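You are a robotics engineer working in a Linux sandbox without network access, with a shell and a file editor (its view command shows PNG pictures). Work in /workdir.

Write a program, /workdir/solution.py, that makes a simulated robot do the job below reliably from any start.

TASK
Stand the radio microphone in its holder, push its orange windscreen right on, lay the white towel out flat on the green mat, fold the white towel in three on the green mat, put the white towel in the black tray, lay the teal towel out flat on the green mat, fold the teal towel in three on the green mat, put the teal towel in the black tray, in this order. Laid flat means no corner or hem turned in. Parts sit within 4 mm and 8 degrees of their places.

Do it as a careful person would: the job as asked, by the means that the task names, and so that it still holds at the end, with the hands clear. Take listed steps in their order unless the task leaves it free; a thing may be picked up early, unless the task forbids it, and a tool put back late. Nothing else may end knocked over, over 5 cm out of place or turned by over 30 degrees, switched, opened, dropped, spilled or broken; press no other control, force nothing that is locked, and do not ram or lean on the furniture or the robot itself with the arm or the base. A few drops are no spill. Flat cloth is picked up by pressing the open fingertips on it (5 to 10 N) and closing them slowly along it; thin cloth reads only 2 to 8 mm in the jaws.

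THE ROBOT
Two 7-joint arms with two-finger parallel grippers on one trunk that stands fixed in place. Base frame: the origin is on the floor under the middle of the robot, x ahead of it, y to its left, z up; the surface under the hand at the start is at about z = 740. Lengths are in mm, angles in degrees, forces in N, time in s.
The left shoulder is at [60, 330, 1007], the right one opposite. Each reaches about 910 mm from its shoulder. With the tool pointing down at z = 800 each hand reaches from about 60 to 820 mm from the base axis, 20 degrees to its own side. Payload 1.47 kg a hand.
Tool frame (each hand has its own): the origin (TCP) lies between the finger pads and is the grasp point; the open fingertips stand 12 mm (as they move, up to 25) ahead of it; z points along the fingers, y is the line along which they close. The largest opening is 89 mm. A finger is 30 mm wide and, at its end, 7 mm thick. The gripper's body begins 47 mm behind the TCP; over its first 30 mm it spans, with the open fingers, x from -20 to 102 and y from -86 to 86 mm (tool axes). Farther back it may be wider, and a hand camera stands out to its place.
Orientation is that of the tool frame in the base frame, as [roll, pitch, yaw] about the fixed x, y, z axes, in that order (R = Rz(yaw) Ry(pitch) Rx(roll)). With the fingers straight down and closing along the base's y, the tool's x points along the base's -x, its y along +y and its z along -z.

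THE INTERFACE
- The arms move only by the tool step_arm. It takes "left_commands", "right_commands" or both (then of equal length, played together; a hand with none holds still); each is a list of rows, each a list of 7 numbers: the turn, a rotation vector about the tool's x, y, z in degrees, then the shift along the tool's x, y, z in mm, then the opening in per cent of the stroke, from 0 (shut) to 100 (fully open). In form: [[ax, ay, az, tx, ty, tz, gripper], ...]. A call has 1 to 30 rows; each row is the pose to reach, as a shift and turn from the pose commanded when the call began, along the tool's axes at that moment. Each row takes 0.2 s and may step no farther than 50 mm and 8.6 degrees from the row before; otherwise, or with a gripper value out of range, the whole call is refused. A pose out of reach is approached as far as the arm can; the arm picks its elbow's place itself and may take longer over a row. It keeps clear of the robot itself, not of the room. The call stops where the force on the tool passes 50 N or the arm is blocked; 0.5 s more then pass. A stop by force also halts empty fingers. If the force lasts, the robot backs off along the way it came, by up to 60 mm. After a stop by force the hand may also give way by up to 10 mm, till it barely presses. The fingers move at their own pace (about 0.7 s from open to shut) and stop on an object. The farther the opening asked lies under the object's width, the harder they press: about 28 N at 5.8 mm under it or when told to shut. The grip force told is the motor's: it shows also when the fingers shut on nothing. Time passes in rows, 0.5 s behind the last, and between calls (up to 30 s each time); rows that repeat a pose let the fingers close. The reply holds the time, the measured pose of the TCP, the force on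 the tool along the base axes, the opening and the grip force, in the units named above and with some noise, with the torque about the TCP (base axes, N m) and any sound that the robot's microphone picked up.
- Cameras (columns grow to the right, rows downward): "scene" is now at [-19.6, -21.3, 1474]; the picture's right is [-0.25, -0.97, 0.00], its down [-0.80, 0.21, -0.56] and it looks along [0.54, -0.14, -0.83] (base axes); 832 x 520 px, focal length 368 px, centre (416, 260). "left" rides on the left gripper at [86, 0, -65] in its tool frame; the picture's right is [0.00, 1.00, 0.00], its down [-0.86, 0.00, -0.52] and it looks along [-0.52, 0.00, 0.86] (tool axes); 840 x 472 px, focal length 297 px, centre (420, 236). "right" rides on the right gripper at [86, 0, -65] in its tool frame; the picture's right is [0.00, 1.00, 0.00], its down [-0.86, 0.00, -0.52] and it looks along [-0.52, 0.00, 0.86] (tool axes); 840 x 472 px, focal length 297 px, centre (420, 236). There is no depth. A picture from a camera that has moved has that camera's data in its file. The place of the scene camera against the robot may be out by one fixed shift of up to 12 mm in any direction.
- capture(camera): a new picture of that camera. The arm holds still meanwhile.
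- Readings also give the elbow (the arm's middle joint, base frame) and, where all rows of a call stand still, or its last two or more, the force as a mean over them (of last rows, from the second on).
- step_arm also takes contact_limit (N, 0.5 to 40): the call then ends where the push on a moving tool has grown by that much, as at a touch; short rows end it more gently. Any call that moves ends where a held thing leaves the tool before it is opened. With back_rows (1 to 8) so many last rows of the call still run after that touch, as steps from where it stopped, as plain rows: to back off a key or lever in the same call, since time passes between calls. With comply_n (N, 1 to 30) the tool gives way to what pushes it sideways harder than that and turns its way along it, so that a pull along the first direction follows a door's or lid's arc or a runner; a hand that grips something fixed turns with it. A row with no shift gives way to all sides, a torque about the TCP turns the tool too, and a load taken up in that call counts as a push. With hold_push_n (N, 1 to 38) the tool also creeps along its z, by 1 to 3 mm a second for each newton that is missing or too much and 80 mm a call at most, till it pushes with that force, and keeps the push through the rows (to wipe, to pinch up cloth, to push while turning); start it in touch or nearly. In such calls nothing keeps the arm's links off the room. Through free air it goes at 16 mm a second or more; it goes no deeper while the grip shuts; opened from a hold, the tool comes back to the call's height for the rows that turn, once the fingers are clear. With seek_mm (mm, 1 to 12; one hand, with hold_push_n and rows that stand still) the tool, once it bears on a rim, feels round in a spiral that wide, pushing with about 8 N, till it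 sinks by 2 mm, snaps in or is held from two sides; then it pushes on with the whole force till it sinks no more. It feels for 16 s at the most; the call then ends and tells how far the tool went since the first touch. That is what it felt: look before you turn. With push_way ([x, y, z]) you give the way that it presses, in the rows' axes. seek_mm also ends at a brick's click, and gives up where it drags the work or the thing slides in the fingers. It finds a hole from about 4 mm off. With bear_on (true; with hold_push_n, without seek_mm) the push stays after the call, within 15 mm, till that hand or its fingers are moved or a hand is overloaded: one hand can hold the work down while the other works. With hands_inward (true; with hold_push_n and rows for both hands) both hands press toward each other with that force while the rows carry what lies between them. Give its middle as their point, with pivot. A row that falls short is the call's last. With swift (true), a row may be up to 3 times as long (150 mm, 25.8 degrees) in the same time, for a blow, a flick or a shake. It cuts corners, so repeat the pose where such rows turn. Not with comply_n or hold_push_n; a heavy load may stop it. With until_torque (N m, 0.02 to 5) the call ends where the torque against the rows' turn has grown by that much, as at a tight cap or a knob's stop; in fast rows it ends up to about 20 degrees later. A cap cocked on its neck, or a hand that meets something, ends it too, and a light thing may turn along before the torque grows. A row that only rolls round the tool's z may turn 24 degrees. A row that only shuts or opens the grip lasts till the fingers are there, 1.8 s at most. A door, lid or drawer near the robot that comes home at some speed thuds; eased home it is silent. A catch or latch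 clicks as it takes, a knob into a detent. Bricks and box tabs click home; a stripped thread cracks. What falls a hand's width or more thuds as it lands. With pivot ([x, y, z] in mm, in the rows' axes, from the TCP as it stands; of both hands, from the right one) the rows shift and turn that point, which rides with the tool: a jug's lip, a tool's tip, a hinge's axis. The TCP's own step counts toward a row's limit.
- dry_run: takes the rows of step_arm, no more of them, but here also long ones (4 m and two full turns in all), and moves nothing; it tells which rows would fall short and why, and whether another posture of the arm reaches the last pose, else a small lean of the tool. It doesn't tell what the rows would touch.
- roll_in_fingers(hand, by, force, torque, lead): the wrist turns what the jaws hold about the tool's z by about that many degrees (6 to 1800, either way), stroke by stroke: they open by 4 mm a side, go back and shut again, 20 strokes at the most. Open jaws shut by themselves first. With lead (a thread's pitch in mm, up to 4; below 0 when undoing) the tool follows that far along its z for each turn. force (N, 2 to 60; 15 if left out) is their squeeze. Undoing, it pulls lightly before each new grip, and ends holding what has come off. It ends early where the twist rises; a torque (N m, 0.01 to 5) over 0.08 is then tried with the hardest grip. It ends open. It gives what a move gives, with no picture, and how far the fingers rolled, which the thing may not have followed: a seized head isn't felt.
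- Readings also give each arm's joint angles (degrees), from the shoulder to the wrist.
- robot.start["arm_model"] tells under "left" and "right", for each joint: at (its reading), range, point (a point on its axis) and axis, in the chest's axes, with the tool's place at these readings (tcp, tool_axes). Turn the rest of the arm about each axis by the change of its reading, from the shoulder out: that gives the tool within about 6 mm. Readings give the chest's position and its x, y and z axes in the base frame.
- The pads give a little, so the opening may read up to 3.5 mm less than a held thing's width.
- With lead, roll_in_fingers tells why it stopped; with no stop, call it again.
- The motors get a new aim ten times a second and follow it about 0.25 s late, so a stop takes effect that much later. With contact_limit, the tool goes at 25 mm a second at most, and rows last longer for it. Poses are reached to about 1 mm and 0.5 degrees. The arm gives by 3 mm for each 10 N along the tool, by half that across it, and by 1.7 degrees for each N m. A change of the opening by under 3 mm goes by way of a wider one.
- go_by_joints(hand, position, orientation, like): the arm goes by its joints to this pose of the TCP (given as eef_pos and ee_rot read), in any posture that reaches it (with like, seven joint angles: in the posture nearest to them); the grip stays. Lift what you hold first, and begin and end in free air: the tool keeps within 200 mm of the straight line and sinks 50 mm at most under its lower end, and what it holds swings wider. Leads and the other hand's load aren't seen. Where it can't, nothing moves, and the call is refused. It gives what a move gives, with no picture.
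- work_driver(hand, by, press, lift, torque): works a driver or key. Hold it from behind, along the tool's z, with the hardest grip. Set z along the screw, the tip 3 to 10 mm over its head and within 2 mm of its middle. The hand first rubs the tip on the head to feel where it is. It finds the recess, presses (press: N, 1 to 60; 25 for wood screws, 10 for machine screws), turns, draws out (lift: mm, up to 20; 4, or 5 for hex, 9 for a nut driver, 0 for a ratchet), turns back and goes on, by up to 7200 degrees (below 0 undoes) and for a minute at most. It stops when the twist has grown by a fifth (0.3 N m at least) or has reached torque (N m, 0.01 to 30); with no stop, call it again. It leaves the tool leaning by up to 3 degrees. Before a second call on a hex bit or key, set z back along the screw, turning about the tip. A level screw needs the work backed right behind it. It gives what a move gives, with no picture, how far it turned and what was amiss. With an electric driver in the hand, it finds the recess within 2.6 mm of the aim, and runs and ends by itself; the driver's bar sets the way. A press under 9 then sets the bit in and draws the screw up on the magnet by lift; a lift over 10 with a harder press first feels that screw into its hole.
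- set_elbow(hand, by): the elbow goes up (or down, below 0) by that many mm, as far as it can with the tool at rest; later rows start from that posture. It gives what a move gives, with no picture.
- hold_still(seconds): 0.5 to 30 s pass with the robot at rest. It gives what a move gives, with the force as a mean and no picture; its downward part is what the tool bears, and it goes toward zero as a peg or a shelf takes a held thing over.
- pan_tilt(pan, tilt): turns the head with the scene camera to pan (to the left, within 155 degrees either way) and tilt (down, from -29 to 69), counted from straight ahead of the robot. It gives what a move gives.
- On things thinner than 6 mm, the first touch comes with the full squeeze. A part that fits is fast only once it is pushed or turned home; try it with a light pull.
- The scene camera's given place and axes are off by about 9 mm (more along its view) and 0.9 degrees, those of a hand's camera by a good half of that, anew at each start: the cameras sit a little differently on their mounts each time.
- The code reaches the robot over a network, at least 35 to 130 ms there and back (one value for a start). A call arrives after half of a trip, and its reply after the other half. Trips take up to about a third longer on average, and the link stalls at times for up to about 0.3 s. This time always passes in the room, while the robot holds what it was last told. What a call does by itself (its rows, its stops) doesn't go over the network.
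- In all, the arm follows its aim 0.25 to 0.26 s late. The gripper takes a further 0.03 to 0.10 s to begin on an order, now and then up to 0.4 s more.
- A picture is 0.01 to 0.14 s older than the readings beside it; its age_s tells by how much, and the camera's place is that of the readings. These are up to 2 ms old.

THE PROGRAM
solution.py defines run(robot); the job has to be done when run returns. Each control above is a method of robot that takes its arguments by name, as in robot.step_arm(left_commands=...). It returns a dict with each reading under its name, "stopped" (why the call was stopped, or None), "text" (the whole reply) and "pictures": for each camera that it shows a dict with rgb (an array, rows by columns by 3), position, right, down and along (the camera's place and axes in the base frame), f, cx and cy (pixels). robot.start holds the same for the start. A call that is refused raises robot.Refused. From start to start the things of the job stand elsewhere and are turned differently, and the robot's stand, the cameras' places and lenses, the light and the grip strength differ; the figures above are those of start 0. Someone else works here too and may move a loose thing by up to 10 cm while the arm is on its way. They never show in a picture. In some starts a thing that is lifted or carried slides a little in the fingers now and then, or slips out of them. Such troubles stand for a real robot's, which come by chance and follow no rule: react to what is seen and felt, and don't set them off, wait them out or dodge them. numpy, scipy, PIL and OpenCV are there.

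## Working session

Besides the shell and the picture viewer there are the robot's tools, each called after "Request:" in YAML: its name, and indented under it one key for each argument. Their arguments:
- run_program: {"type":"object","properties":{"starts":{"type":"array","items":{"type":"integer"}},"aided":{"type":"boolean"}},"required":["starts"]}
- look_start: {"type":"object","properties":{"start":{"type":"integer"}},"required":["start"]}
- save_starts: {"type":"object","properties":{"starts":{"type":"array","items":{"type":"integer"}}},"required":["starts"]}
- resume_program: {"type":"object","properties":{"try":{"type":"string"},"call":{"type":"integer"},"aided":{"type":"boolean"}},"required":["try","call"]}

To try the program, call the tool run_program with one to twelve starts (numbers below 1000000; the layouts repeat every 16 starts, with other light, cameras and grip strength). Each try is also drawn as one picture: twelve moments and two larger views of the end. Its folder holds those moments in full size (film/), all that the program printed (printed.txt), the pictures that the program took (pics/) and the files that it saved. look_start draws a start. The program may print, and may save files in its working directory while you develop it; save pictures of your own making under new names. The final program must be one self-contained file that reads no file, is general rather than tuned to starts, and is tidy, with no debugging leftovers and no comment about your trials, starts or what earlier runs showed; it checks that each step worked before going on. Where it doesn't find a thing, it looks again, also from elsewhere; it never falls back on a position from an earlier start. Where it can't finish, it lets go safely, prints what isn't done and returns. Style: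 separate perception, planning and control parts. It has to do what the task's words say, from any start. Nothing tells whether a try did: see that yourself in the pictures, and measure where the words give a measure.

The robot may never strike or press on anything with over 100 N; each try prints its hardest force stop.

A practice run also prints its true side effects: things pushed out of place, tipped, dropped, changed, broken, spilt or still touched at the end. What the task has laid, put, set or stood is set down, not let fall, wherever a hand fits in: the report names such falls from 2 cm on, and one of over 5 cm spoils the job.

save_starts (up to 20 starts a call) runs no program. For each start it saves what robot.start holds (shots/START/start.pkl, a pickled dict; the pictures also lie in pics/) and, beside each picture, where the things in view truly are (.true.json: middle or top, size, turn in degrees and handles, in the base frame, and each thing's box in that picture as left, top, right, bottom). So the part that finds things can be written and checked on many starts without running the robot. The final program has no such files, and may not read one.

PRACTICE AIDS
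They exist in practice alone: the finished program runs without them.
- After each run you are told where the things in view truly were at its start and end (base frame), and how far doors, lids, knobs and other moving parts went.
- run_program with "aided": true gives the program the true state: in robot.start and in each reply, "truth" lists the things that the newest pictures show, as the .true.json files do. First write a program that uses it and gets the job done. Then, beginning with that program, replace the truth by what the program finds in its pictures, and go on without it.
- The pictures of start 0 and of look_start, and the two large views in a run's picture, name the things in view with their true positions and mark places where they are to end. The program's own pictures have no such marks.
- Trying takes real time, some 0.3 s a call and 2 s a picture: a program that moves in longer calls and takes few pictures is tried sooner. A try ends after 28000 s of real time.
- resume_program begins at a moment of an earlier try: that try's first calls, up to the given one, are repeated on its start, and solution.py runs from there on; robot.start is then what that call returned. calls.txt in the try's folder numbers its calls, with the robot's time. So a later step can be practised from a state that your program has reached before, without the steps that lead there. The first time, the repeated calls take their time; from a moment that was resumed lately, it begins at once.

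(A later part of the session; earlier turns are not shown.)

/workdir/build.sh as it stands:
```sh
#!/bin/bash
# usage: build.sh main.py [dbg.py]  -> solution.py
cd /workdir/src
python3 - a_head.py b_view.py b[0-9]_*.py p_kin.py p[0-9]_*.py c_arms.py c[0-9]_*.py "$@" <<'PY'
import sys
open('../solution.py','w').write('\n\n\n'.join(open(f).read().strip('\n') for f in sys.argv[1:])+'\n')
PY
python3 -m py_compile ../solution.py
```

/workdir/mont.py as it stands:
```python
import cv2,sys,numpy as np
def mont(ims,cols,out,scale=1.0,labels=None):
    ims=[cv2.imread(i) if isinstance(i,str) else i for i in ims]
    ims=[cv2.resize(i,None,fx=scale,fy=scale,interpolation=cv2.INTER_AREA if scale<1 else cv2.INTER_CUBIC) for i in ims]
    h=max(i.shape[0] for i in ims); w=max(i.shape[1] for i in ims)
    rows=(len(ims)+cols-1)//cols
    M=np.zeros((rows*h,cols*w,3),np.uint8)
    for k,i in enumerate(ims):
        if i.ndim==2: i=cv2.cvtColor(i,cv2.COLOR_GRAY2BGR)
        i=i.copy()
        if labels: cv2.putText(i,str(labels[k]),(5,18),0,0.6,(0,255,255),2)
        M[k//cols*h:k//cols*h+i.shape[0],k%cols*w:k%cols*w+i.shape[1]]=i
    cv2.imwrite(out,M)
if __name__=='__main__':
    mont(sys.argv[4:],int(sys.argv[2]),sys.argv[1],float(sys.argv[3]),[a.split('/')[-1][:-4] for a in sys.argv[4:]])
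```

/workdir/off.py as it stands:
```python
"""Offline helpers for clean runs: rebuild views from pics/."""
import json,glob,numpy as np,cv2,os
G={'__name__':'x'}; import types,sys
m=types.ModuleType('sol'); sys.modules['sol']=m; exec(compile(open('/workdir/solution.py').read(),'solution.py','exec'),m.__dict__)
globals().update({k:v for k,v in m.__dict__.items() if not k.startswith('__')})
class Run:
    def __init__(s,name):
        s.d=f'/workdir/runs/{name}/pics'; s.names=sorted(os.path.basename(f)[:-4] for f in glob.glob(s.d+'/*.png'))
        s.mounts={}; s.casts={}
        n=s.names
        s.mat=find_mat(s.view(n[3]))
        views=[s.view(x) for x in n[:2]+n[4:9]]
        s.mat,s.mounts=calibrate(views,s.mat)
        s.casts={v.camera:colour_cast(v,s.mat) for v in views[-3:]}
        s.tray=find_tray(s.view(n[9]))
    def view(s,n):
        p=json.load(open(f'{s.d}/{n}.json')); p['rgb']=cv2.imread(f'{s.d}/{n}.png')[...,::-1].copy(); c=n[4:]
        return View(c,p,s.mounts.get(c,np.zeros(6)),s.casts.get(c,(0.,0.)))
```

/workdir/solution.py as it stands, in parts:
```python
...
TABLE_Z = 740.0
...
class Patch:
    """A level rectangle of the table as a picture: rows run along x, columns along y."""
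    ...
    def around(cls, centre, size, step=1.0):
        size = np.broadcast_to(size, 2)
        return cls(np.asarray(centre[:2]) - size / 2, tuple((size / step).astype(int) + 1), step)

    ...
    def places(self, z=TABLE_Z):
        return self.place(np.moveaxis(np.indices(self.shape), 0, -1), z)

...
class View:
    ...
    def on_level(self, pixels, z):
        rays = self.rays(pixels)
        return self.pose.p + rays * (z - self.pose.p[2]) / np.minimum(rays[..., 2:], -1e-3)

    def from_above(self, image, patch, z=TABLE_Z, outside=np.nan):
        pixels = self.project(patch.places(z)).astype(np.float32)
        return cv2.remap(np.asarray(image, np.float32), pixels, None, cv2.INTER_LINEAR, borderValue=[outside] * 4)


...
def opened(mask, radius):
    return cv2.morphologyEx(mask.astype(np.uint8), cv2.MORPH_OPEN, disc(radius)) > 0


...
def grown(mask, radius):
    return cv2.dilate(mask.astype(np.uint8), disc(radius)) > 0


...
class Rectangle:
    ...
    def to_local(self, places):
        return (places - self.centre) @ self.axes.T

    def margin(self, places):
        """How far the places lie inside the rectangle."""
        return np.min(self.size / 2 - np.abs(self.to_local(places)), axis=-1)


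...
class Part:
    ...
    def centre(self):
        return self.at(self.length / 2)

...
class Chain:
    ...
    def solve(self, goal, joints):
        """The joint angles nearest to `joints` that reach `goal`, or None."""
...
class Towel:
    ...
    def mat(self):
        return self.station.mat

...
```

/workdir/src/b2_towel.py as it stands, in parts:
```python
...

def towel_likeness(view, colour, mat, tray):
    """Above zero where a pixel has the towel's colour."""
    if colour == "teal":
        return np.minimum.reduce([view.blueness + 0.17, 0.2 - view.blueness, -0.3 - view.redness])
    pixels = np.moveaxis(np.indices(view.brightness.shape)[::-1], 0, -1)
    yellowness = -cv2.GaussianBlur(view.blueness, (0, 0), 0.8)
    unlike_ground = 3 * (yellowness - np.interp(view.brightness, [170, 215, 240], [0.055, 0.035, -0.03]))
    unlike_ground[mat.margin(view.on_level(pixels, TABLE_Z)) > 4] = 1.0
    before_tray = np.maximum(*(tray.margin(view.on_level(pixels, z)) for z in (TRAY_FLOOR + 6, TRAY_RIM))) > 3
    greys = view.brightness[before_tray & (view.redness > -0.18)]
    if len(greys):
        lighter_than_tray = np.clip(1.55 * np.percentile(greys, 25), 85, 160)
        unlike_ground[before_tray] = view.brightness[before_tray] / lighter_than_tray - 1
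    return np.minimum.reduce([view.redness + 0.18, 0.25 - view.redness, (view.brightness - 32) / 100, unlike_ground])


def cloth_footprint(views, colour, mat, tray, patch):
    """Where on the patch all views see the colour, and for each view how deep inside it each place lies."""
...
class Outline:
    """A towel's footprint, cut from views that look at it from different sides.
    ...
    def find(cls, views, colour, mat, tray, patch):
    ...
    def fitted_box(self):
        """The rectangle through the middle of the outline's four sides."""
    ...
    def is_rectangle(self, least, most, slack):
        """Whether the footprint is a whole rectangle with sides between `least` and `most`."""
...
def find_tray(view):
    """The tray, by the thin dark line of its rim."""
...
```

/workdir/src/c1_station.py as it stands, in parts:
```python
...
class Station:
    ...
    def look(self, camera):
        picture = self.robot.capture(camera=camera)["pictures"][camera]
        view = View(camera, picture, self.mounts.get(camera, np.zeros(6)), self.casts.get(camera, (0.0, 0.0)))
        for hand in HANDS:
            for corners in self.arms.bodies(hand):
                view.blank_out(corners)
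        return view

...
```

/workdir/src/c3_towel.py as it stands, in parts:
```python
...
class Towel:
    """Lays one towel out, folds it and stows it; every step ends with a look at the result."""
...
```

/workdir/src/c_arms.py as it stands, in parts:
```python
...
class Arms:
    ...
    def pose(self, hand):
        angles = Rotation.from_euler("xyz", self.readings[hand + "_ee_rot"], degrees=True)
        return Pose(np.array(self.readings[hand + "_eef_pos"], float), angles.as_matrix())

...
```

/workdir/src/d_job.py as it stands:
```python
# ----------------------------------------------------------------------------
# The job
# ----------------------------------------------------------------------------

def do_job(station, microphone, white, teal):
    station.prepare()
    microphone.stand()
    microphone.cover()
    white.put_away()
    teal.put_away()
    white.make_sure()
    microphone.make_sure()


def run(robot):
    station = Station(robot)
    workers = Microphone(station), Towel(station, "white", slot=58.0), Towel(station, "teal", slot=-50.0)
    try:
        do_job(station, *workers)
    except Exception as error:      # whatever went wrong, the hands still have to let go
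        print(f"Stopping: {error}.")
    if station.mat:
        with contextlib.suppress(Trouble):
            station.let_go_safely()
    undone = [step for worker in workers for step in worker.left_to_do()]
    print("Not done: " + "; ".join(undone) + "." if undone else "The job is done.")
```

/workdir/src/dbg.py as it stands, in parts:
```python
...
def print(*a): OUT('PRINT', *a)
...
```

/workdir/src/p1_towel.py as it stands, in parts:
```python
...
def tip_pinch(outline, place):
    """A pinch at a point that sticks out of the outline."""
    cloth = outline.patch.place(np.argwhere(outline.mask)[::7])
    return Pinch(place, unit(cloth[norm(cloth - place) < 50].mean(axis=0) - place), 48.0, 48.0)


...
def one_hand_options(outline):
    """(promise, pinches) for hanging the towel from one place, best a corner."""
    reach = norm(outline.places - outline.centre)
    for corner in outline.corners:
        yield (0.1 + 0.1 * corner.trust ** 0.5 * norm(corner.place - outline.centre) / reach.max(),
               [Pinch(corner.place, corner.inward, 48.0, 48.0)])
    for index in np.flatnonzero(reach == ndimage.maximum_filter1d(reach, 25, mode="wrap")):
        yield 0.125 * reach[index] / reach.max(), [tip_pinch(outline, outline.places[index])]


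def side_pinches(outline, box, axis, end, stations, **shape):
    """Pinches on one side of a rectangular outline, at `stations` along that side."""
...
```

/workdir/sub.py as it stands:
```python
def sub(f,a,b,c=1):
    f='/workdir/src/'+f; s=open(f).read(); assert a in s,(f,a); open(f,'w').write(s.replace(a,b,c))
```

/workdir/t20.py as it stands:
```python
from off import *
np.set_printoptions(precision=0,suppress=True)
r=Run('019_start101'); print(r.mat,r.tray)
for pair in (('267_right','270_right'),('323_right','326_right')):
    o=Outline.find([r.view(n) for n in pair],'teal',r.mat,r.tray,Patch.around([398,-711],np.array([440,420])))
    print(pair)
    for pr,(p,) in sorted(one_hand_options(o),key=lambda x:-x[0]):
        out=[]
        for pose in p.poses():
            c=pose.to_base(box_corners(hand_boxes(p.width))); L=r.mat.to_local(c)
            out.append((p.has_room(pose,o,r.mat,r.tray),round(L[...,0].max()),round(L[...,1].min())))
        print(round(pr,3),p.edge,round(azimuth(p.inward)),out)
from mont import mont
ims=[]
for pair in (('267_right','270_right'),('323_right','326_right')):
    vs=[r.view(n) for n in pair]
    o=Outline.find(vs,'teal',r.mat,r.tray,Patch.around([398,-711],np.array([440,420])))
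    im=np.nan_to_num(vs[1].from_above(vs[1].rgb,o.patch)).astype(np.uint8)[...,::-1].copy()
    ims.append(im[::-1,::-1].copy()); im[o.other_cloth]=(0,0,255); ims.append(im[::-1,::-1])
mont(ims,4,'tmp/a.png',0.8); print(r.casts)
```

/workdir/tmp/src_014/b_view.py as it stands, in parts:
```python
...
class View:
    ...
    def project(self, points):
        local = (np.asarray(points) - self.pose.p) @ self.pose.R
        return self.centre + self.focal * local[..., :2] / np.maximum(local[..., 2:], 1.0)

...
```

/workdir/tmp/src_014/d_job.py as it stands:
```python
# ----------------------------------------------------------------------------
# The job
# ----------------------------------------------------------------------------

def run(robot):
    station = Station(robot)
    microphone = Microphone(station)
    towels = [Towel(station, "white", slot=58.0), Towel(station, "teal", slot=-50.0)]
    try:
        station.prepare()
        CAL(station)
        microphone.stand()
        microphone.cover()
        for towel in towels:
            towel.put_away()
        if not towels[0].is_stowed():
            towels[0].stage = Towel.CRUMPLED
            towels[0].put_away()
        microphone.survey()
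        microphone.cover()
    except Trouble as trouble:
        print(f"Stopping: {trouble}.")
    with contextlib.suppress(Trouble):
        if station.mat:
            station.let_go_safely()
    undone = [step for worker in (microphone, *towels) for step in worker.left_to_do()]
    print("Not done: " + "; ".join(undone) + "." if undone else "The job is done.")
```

View /workdir/tmp/a.png

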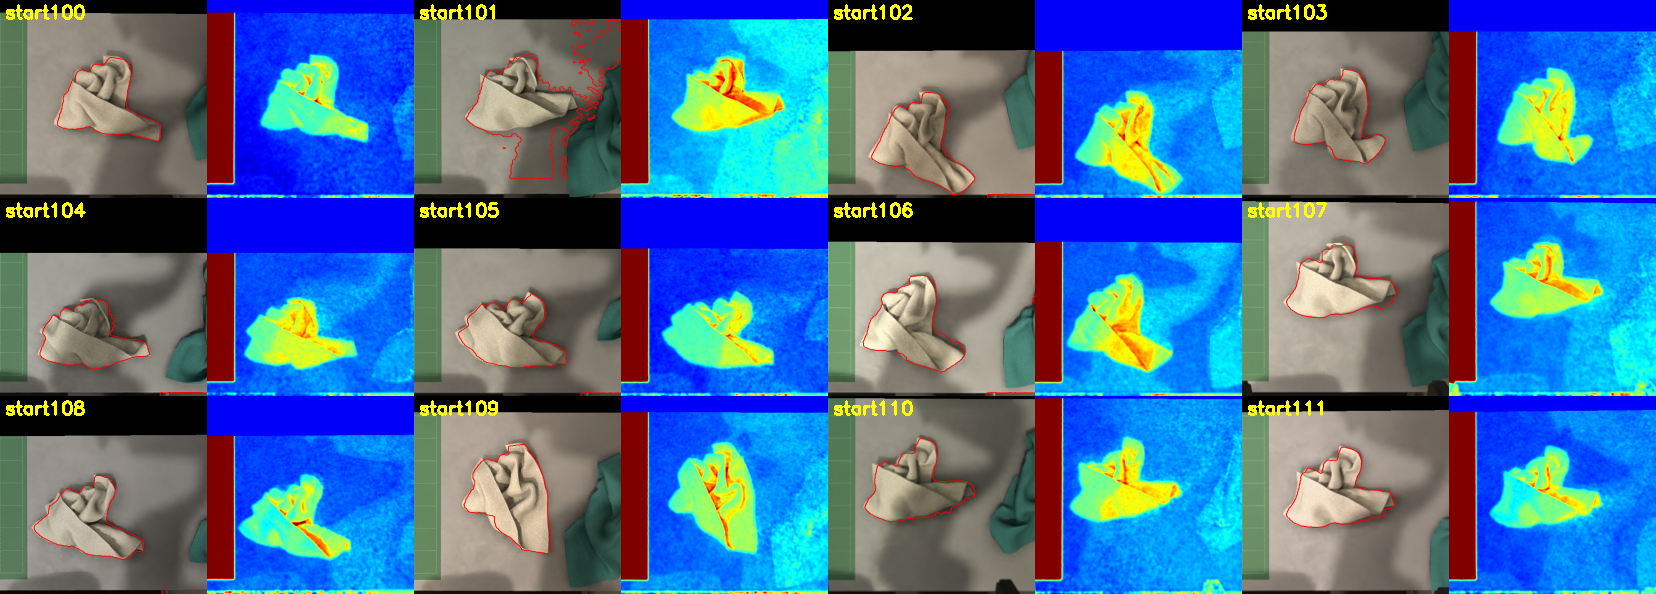

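```bash
cd /workdir && cp solution.py solution_v1.py && cat > tmp/e.py <<'EOF'
import sys; sys.path.insert(0,'/workdir')
from sub import sub
sub('b2_towel.py','''def towel_likeness(view, colour, mat, tray):''','''def yellower_than_table(view, places, mat, tray):
    """By how much each pixel is yellower than the bare table at its place; the cream wall tints the right end."""
    yellowness = -cv2.GaussianBlur(view.blueness, (0, 0), 0.8)
    ahead, aside = np.moveaxis(np.clip(mat.to_local(places) / [210, 780], -1, 1), -1, 0)
    bare = ((np.maximum(abs(ahead), abs(aside)) < 1) & (np.maximum(mat.margin(places), tray.margin(places)) < -15)
            & (abs(view.redness) < 0.18) & (view.brightness > 45) & (view.blind == 0))
    terms = np.stack([np.ones_like(ahead), ahead, aside, np.minimum(aside, 0) ** 2], axis=-1)
    tint = 0.0
    for slack in (0.06, 0.04, 0.03, 0.025):
        used = bare & (yellowness < tint + slack)
        tint = terms @ np.linalg.solve(terms[used].T @ terms[used] + 10 * np.eye(4), terms[used].T @ yellowness[used])
    return yellowness - tint


def towel_likeness(view, colour, mat, tray):''')
sub('b2_towel.py','''    yellowness = -cv2.GaussianBlur(view.blueness, (0, 0), 0.8)
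    unlike_ground = 3 * (yellowness - np.interp(view.brightness, [170, 215, 240], [0.055, 0.035, -0.03]))
    unlike_ground[mat.margin(view.on_level(pixels, TABLE_Z)) > 4] = 1.0
''','''    places = view.on_level(pixels, TABLE_Z)
    yellowness = yellower_than_table(view, places, mat, tray)
    unlike_ground = 3 * (yellowness - np.interp(view.brightness, [170, 215, 240], [0.042, 0.028, -0.04]))
    unlike_ground[mat.margin(places) > 4] = 1.0
''')
sub('p1_towel.py','''        yield 0.125 * reach[index] / reach.max(), [tip_pinch(outline, outline.places[index])]
''','''        yield 0.125 * reach[index] / reach.max(), [tip_pinch(outline, outline.places[index])]
    for index in range(0, len(reach), 15):
        yield 0.03 * reach[index] / reach.max(), [tip_pinch(outline, outline.places[index])]
''')
EOF
python3 tmp/e.py && ./build.sh d_job.py && cat > t21.py <<'EOF'
from off import *
from mont import mont
import sys
ims=[];labs=[]
for name in sorted(os.path.basename(d) for a in sys.argv[1:] for d in glob.glob(f'runs/{a}_*')):
    r=Run(name); n=r.names
    k=next((i for i in range(10,len(n)-1) if n[i].endswith('right') and n[i+1].endswith('right')),None)
    if k is None: continue
    for vs,patch in (([r.view(x) for x in n[k:k+2]],Patch.around([398,r.mat.centre[1]-530],np.array([440,600]))),([r.view(n[k-2])],Patch.around([398,r.mat.centre[1]-530],np.array([440,600])))):
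        fp,_=cloth_footprint(vs,'white',r.mat,r.tray,patch); fp=opened(fp,2)
        im=np.nan_to_num(vs[-1].from_above(vs[-1].rgb,patch)).astype(np.uint8)[...,::-1].copy()
        im[fp&grown(~fp,3)]=(0,0,255); ims.append(im[::-1,::-1]); labs.append(name[4:])
mont(ims,8,'tmp/a.png',0.33,labs)
EOF
python3 t21.py 019 018
```

```text
(no output)
```

View /workdir/tmp/a.png

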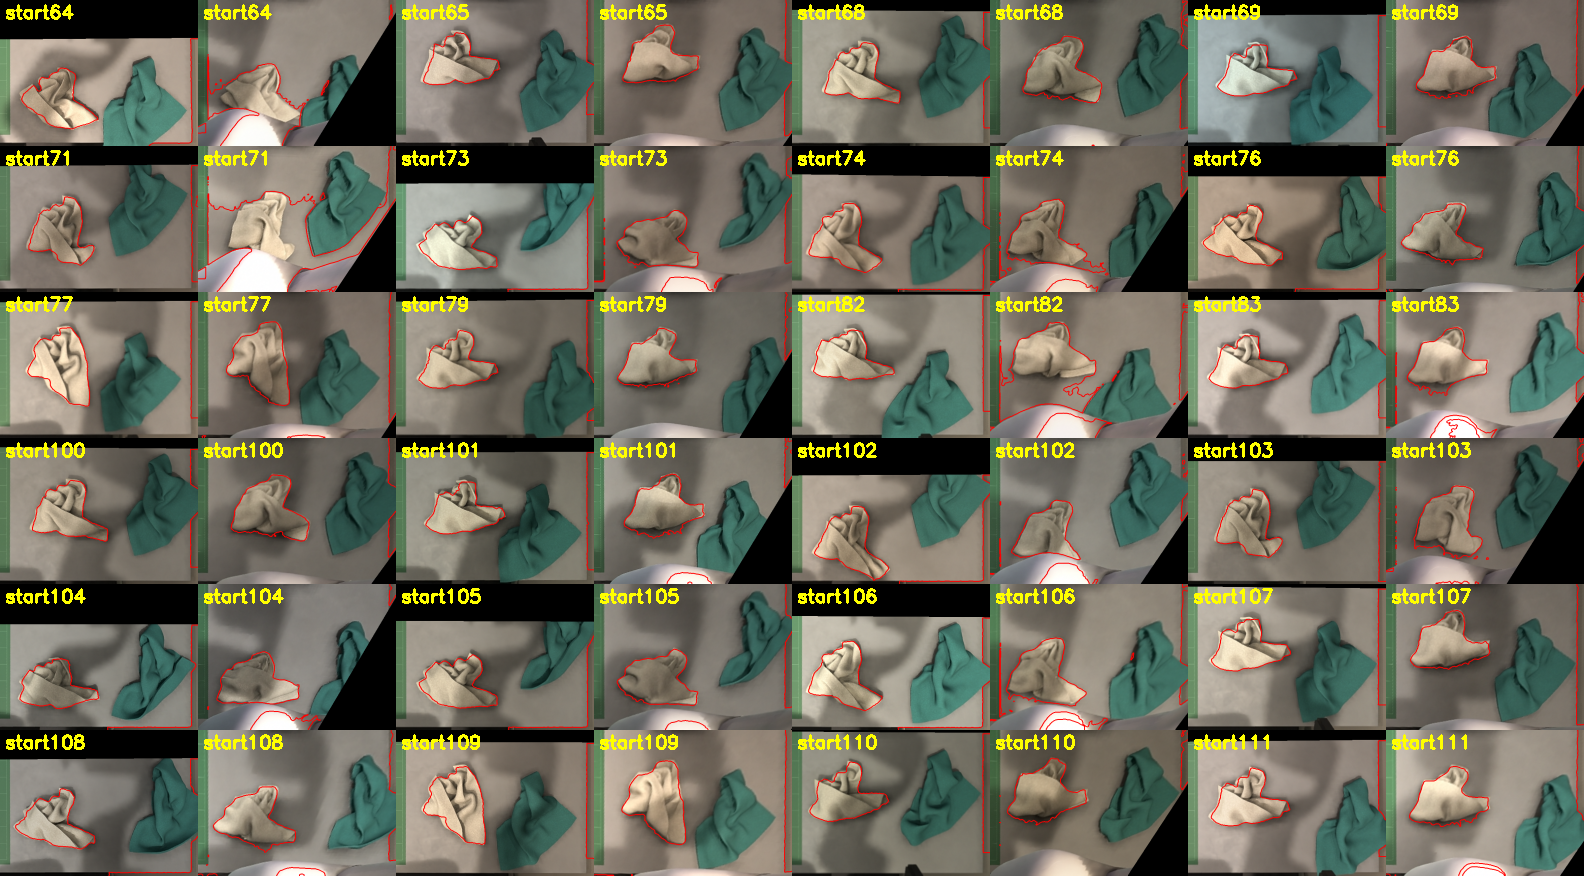

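```bash
cd /workdir && python3 - <<'EOF'
from sub import sub
sub('b2_towel.py','''    for slack in (0.06, 0.04, 0.03, 0.025):
        used = bare & (yellowness < tint + slack)''','''    for slack in (0.045, 0.035, 0.03, 0.025):
        used = bare & (abs(yellowness - tint) < slack)''')
EOF
./build.sh d_job.py; python3 t21.py 019 018; cp tmp/a.png tmp/b.png; ls -d runs/0* | cut -d_ -f1 | uniq -c | tr '\n' ' '; python3 t21.py 015 016 017 014; python3 t20.py | head -12; python3 t21.py 015 016 017 014
```

```text
      1 runs/002       3 runs/003       4 runs/004       8 runs/005       1 runs/006       1 runs/007      12 runs/008       3 runs/009       4 runs/010       8 runs/011       1 runs/012      12 runs/013      12 runs/014      12 runs/015       1 runs/016      12 runs/017      12 runs/018      12 runs/019 Rectangle(centre=array([425., -69., 740.]), yaw=np.float64(0.13347212265918146), size=array([430., 520.])) Rectangle(centre=array([372., 438., 740.]), yaw=np.float64(-16.5), size=array([250., 350.]))
('267_right', '270_right')
0.197 [ 182. -615.  740.] -41 [(False, -131, -629), (False, -156, -664)]
0.178 [ 331. -858.  740.] 94 [(False, -53, -832), (False, 14, -832)]
0.151 [ 479. -739.  740.] 161 [(False, 99, -775), (True, 99, -719)]
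0.125 [ 476. -736.  740.] 160 [(False, 96, -773), (True, 97, -716)]
0.125 [ 453. -693.  740.] -120 [(True, 124, -726), (True, 78, -715)]
0.121 [ 184. -615.  740.] -42 [(False, -129, -630), (False, -155, -664)]
0.105 [ 333. -856.  740.] 96 [(False, -51, -830), (False, 16, -830)]
0.03 [ 476. -736.  740.] 160 [(False, 96, -773), (True, 97, -716)]
0.029 [ 183. -617.  740.] -38 [(False, -133, -630), (False, -154, -667)]
0.027 [ 462. -710.  740.] -152 [(False, 92, -763), (True, 84, -715)]Traceback (most recent call last):
  File "/workdir/t21.py", line 6, in <module>
    r=Run(name); n=r.names
  File "/workdir/off.py", line 11, in __init__
    s.mat=find_mat(s.view(n[3]))
                          ~^^^
IndexError: list index out of range
Traceback (most recent call last):
  File "/workdir/t21.py", line 6, in <module>
    r=Run(name); n=r.names
  File "/workdir/off.py", line 11, in __init__
    s.mat=find_mat(s.view(n[3]))
                          ~^^^
IndexError: list index out of range
```

View /workdir/tmp/b.png

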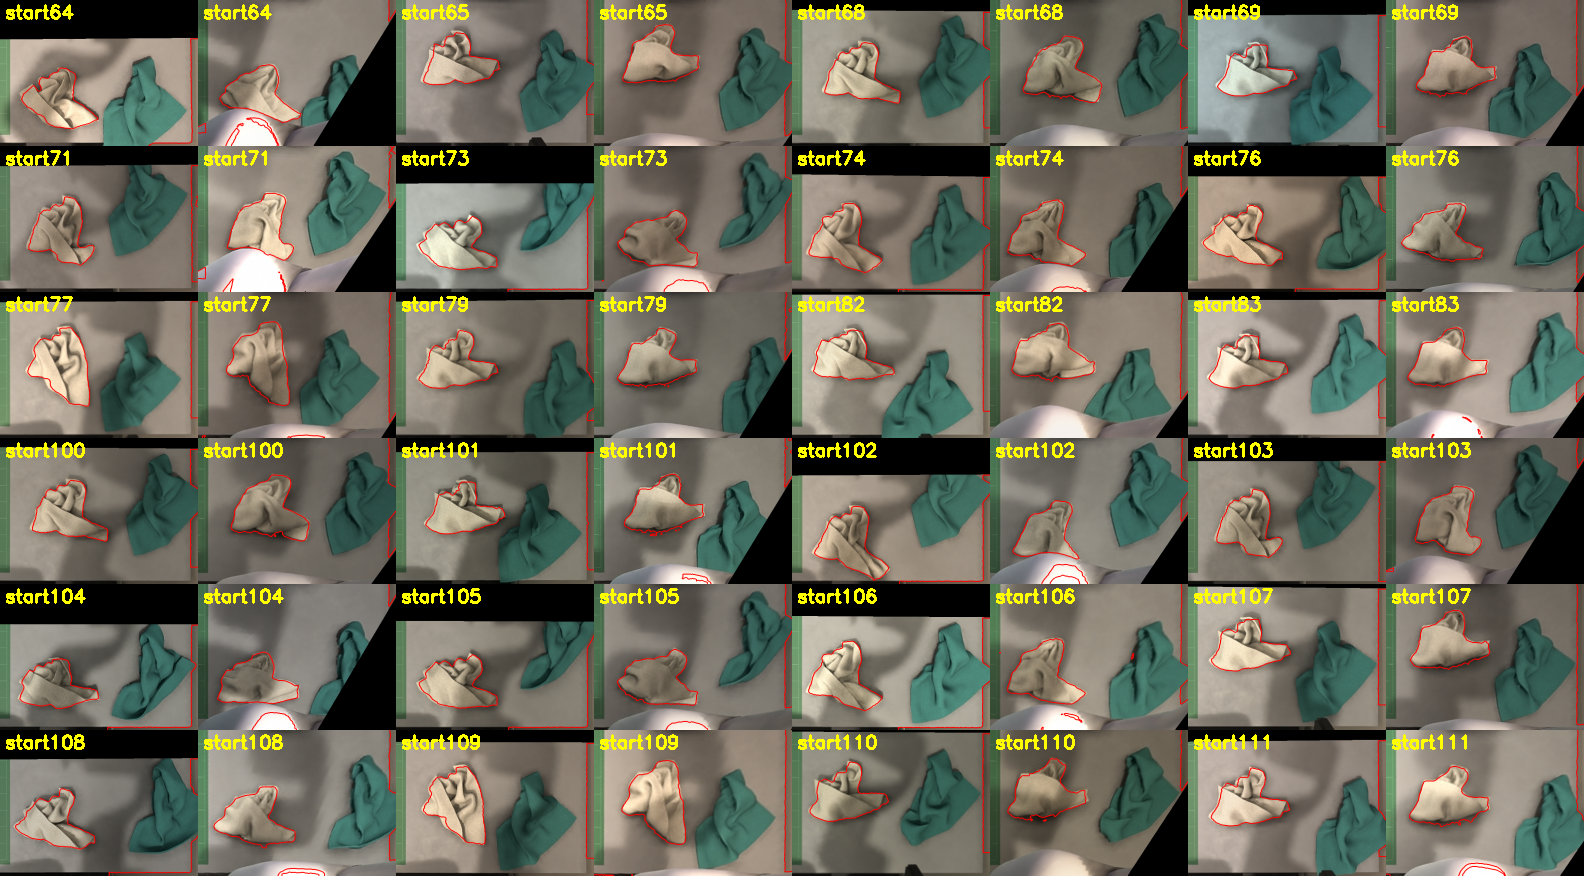

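View /workdir/tmp/a.png

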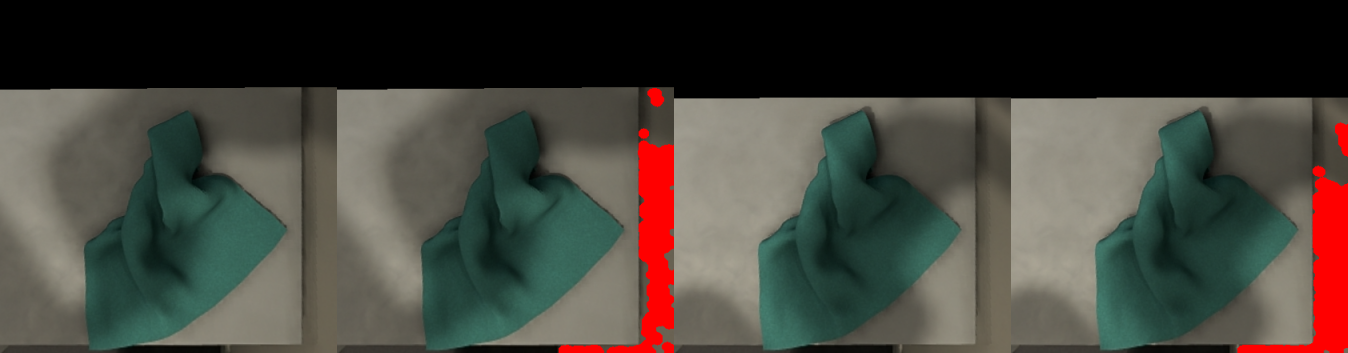

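```bash
cd /workdir && sed -i 's/^    r=Run(name); n=r.names/    try: r=Run(name); n=r.names\n    except Exception as e: print(name,e); continue/' t21.py && python3 t21.py 015 017 | head -30; cp tmp/a.png tmp/b.png
cat > t22.py <<'EOF'
"""Top views of the stages of clean runs: every mat survey with a rectangular-ish towel, and the last tray look."""
from off import *
from mont import mont
import sys
rows=[];labs=[]
names=sorted(os.path.basename(d) for a in sys.argv[2:] for d in glob.glob(f'runs/{a}*'))
for name in names:
    r=Run(name); n=r.names; got={}; log=[]
    for i in range(10,len(n)-2):
        if [x[4:] for x in n[i:i+3]]!=['left','right','scene']: continue
        vs=[r.view(x) for x in n[i:i+3]]
        if abs(vs[0].pose.p[1]-r.mat.centre[1]-350)>30 or abs(vs[1].pose.p[1]-r.mat.centre[1]+350)>30: continue
        for col in ('white','teal'):
            o=Outline.find(vs,col,r.mat,r.tray,Patch.around(r.mat.centre,r.mat.size+[60,160]))
            if o is None or r.mat.margin(o.centre)<30 or o.coverage<.2: continue
            st=[s for s in (1,2,3) if o.is_rectangle(**Towel.SHAPES[s])]; b=o.fitted_box()
            log.append(f'{n[i][:3]}{col[0]}{st[0] if st else ""}({o.coverage:.2f}'+(f' {b.size[0]:.0f}x{b.size[1]:.0f}/{abs(b.margin(o.places)).max():.0f})' if st or o.coverage>.93 or len(log) and log[-1][4]!='(' else ')'))
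            if st:
                p=Patch.around(o.centre,340); v=vs[1] if st[0]>1 else vs[2]
                got[col,st[0]]=np.nan_to_num(v.from_above(v.rgb,p,750)).astype(np.uint8)[::-1,::-1,::-1]
    print(name[4:],' '.join(log))
    k=[i for i in range(len(n)-1) if n[i].endswith('left') and n[i+1].endswith('left') and n[i-1].endswith('scene')][-1]
    v=r.view(n[k+1]); t=find_tray(r.view(n[k-1]))
    rows+=[got.get((c,s),np.zeros((341,341,3),np.uint8)) for c in ('white','teal') for s in (1,2,3)]+[np.nan_to_num(v.from_above(v.rgb,Patch.around(t.centre,408,1.2),755)).astype(np.uint8)[::-1,::-1,::-1]]
    labs+=[name[9:]]+['']*6
mont(rows,7,sys.argv[1],0.6,labs)
EOF
(python3 t22.py tmp/c.png 019_start10[0-5] > tmp/c.txt & python3 t22.py tmp/d.png 019_start10[6-9] 019_start11 > tmp/d.txt; wait); cat tmp/c.txt tmp/d.txt
```

```text
start100 129w(0.47) 149w(0.47) 172w1(0.98 296x298/6) 188w(0.60 183x296/11) 193w(0.60) 212w1(0.99 298x298/5) 229w2(0.67 202x297/6) 245w3(0.33 100x296/6) 301t(0.41 118x316/39) 319t(0.84) 338t1(0.98 297x296/6) 353t2(0.64 193x296/5) 368t3(0.31 94x293/5)
start101 159w(0.46) 178w(0.52) 197w1(0.97 295x296/4) 214w2(0.64 192x297/6) 230w3(0.30 90x293/4) 340t(0.47 248x176/56) 360t1(0.98 296x297/6) 375t2(0.66 199x297/8) 390t3(0.32 98x295/5)
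start102 143w(0.33) 163w(0.45) 183w(0.46) 203w1(0.98 296x297/6) 219w2(0.66 197x300/3) 235w3(0.32 94x299/5) 290t(0.44 155x259/42) 309t(0.86) 329t1(0.98 297x297/6) 344t2(0.69 207x298/7) 359t3(0.34 103x293/8)
start103 172w(0.49) 192w(0.43) 213w(0.89) 232w1(0.97 296x295/7) 248w2(0.64 193x294/5) 264w3(0.33 101x294/6) 319t(0.46 162x249/41) 339t(0.95 294x291/32) 358t1(0.99 298x298/7) 374t2(0.65 199x295/8) 389t3(0.32 96x293/5)
start104 144w(0.45) 164w(0.43) 187w1(0.98 294x297/5) 203w2(0.65 195x297/4) 219w3(0.32 96x295/11) 272t(0.43 130x332/49) 291t(0.93) 310t1(1.00 298x300/5) 325t2(0.67 203x298/6) 340t3(0.34 102x297/5)
start105 169w(0.41) 189w(0.75) 210w1(0.98 297x297/6) 227w2(0.65 196x297/3) 243w3(0.32 96x298/3) 295t(0.52 136x360/37) 315t(0.73) 336t1(0.99 298x297/4) 351t2(0.66 201x296/5) 366t3(0.32 98x294/6)
start106 143w(0.42) 163w(0.89) 183w1(0.99 298x297/5) 199w2(0.68 205x297/4) 215w3(0.34 103x296/5) 271t(0.44 139x248/74) 289t(0.90) 308t1(0.98 298x297/4) 324t2(0.65 199x295/6) 340t3(0.32 97x294/4)
start107 182w(0.51) 203w1(0.98 296x296/8) 220w2(0.66 201x296/6) 237w3(0.33 99x297/5) 291t(0.41 131x309/44) 310t1(0.96 291x294/9) 326t2(0.65 199x295/6) 341t3(0.31 96x291/6)
start108 166w(0.48) 185w(0.46) 206w(0.81) 227w1(0.99 297x298/5) 243w2(0.68 203x299/4) 259w3(0.34 102x298/4) 313t(0.50 171x255/47) 332t1(0.97 294x294/7) 347t2(0.67 204x295/6) 362t3(0.33 100x293/7)
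start109 206w(0.64) 226w(0.69) 246w1(0.98 298x296/5) 262w2(0.69 207x298/5) 278w3(0.35 106x297/5) 330t(0.38 125x242/53) 349t(0.95 293x294/29) 369t1(0.98 297x296/9) 385t2(0.65 198x296/5) 400t3(0.31 94x294/5)
start110 183w(0.48) 206w(0.63) 226w(0.96 294x295/27) 247w1(1.00 298x300/6) 263w2(0.69 209x299/6) 279w3(0.34 104x297/7) 332t(0.49 161x292/39) 351t1(0.97 296x294/6) 367t2(0.68 206x297/7) 382t3(0.33 101x296/7)
start111 167w(0.47) 186w(0.63) 206w(0.96 294x296/26) 226w1(0.99 299x298/4) 242w2(0.68 205x299/5) 258w3(0.34 102x297/5) 325t(0.22 185x112/33) 342t(0.46) 363t(0.71) 382t1(0.99 299x298/3) 397t2(0.65 197x298/8) 412t3(0.31 93x294/5)
```

View /workdir/tmp/b.png

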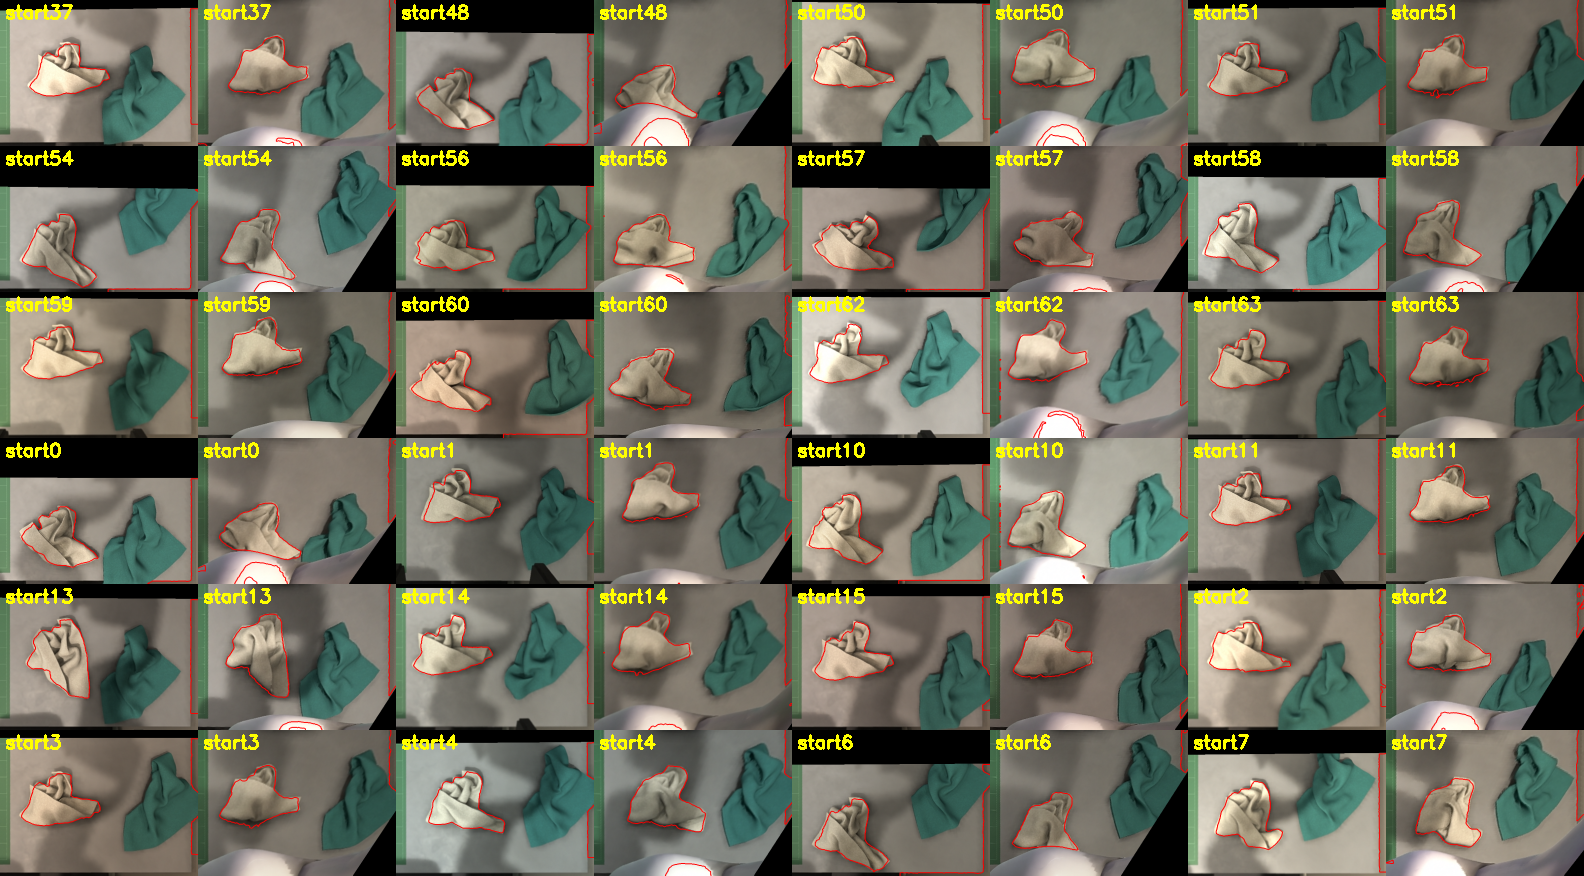

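View /workdir/tmp/c.png

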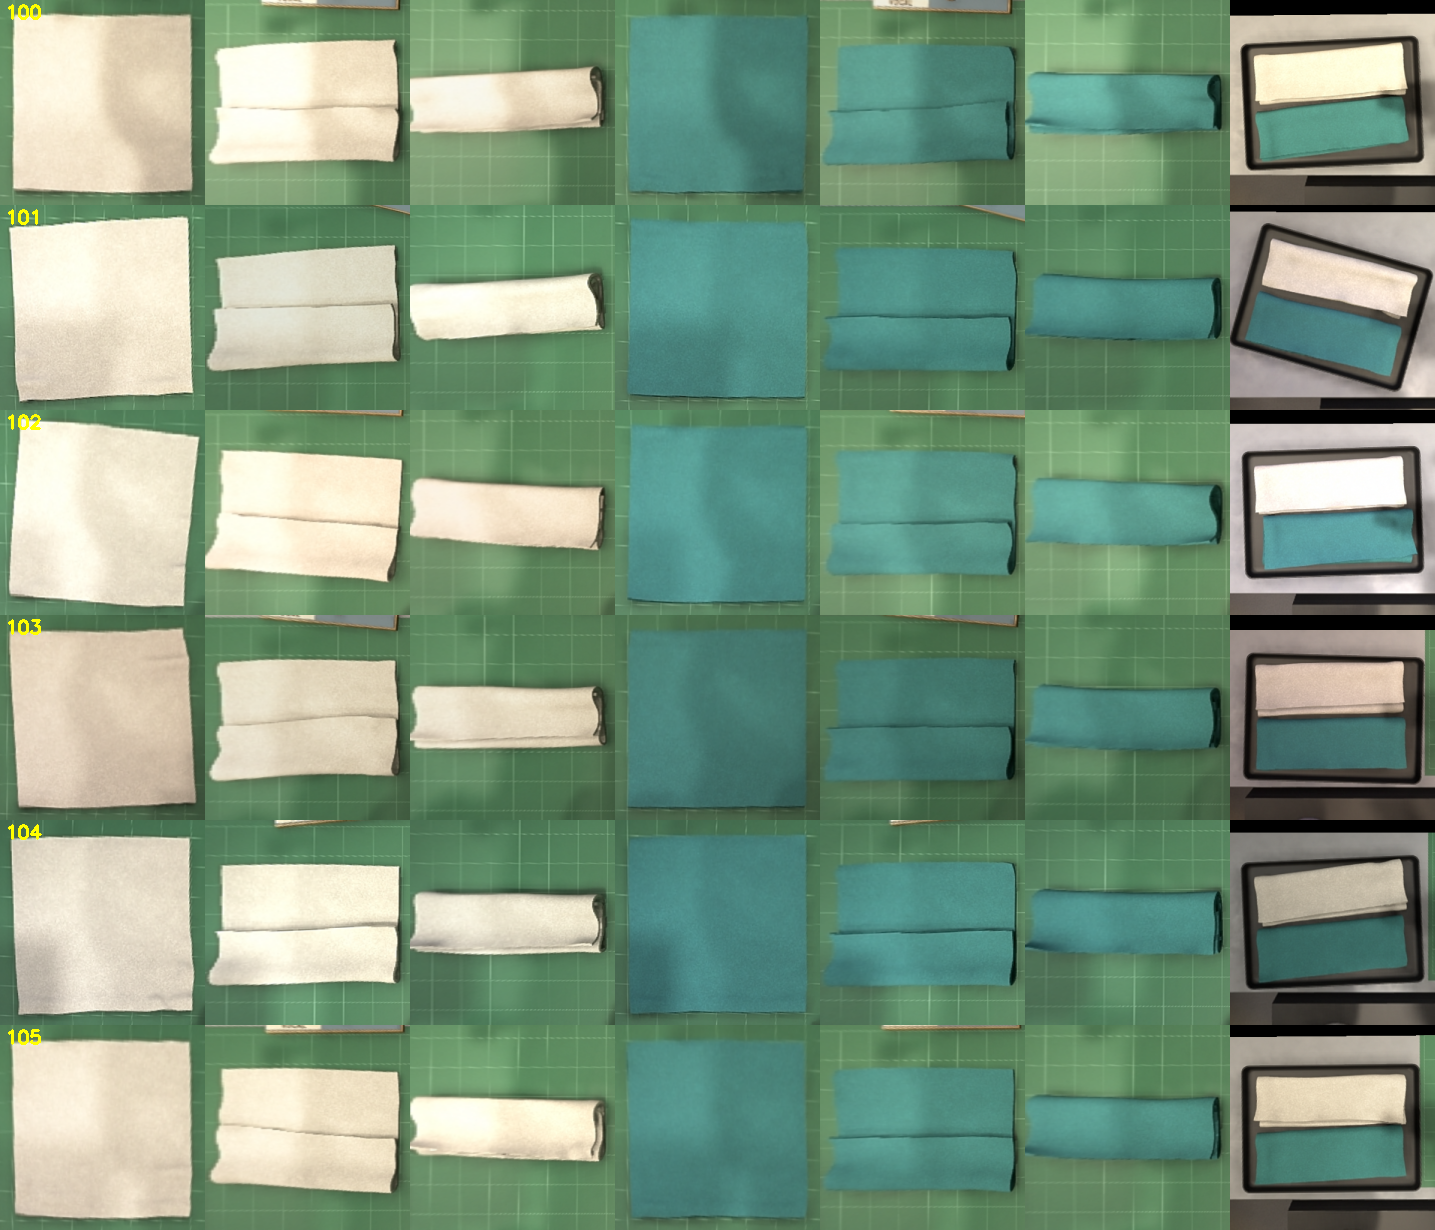

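View /workdir/tmp/d.png

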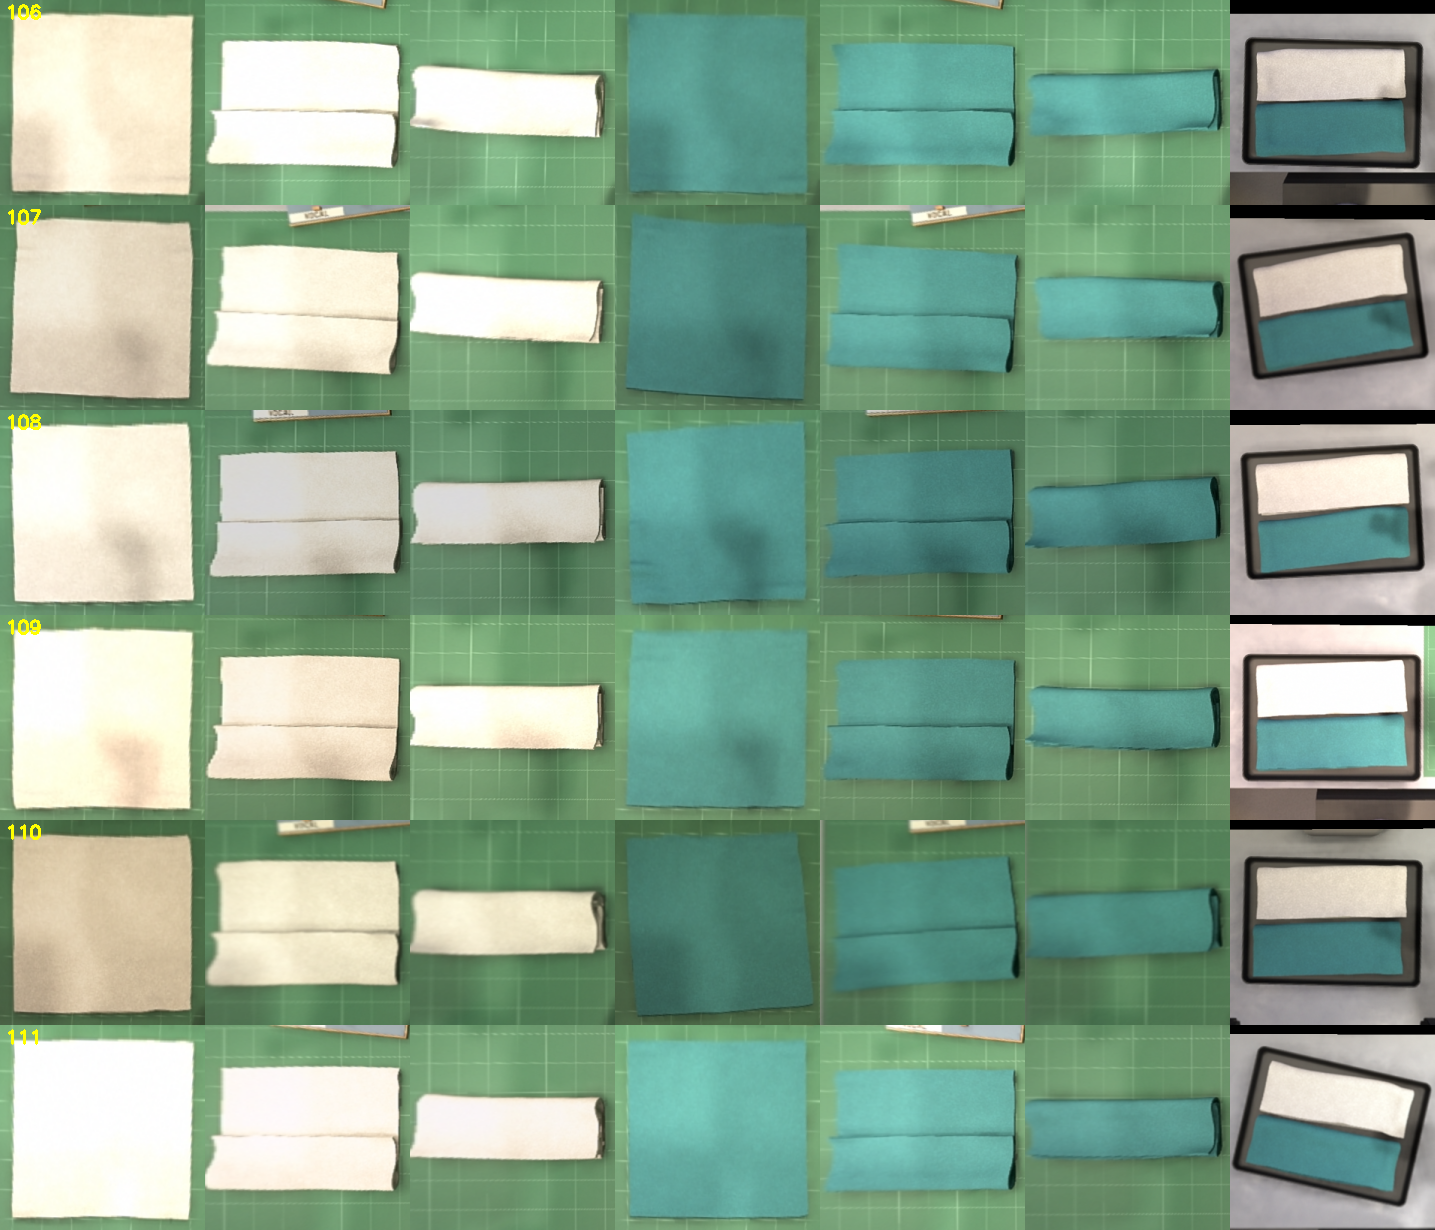

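```bash
cd /workdir && cat > t23.py <<'EOF'
from off import *
from mont import mont
import sys
r=Run(sys.argv[1]); ims=[];labs=[]
for n in r.names[3:]:
    if n.endswith(sys.argv[3]) and int(n[:3])<int(sys.argv[2]):
        v=r.view(n); c=v.project([740,r.mat.centre[1],790]).astype(int)
        x0=np.clip(c[0]-110,0,600); y0=np.clip(c[1]-70,0,300)
        ims.append(v.rgb[y0:y0+170,x0:x0+220,::-1].copy()); labs.append(n[:3])
mont(ims,5,'tmp/a.png',1.4,labs)
EOF
python3 t23.py 019_start109 185 scene; head -135 runs/019_start109/calls.txt | awk '{printf "%s:%s ", int($2), substr($4,1,2)}'
```

```text
3:go 7:go 8:pa 9:ho 9:ca 9:ca 10:ca 13:st 14:ho 15:ca 15:ca 15:ca 16:ca 17:ho 18:ca 18:ca 18:ca 21:st 25:st 26:ho 26:ca 27:ca 27:ca 31:st 34:go 35:st 36:ho 36:ca 37:ca 37:ca 38:st 42:st 44:st 45:ho 46:ho 48:st 51:st 53:go 54:st 56:ho 56:ca 56:ca 56:ca 59:st 63:st 64:ho 65:ca 65:ca 65:ca 69:st 71:st 76:st 77:ho 77:ca 77:ca 77:ca 81:st 84:st 87:st 88:ho 89:ca 89:ca 89:ca 93:st 96:go 97:st 98:ho 98:ca 99:ca 99:ca 100:st 104:st 106:st 107:ho 109:st 113:go 114:ho 116:st 119:st 122:go 123:st 124:ho 124:ca 124:ca 125:ca 128:st 132:st 133:ho 133:ca 133:ca 133:ca 138:st 140:go 142:st 144:ho 144:ca 144:ca 144:ca 146:st 149:st 152:st 153:ho 155:st 159:go 161:st 164:st 165:ho 165:ca 165:ca 165:ca 167:st 173:st 175:st 178:st 181:go 184:st 185:ho 185:ca 185:ca 185:ca 188:st 192:st 194:ho 194:ca 194:ca 194:ca 199:st 201:go 203:st 204:ho 204:ca 204:ca 205:ca 206:st 209:st 
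```

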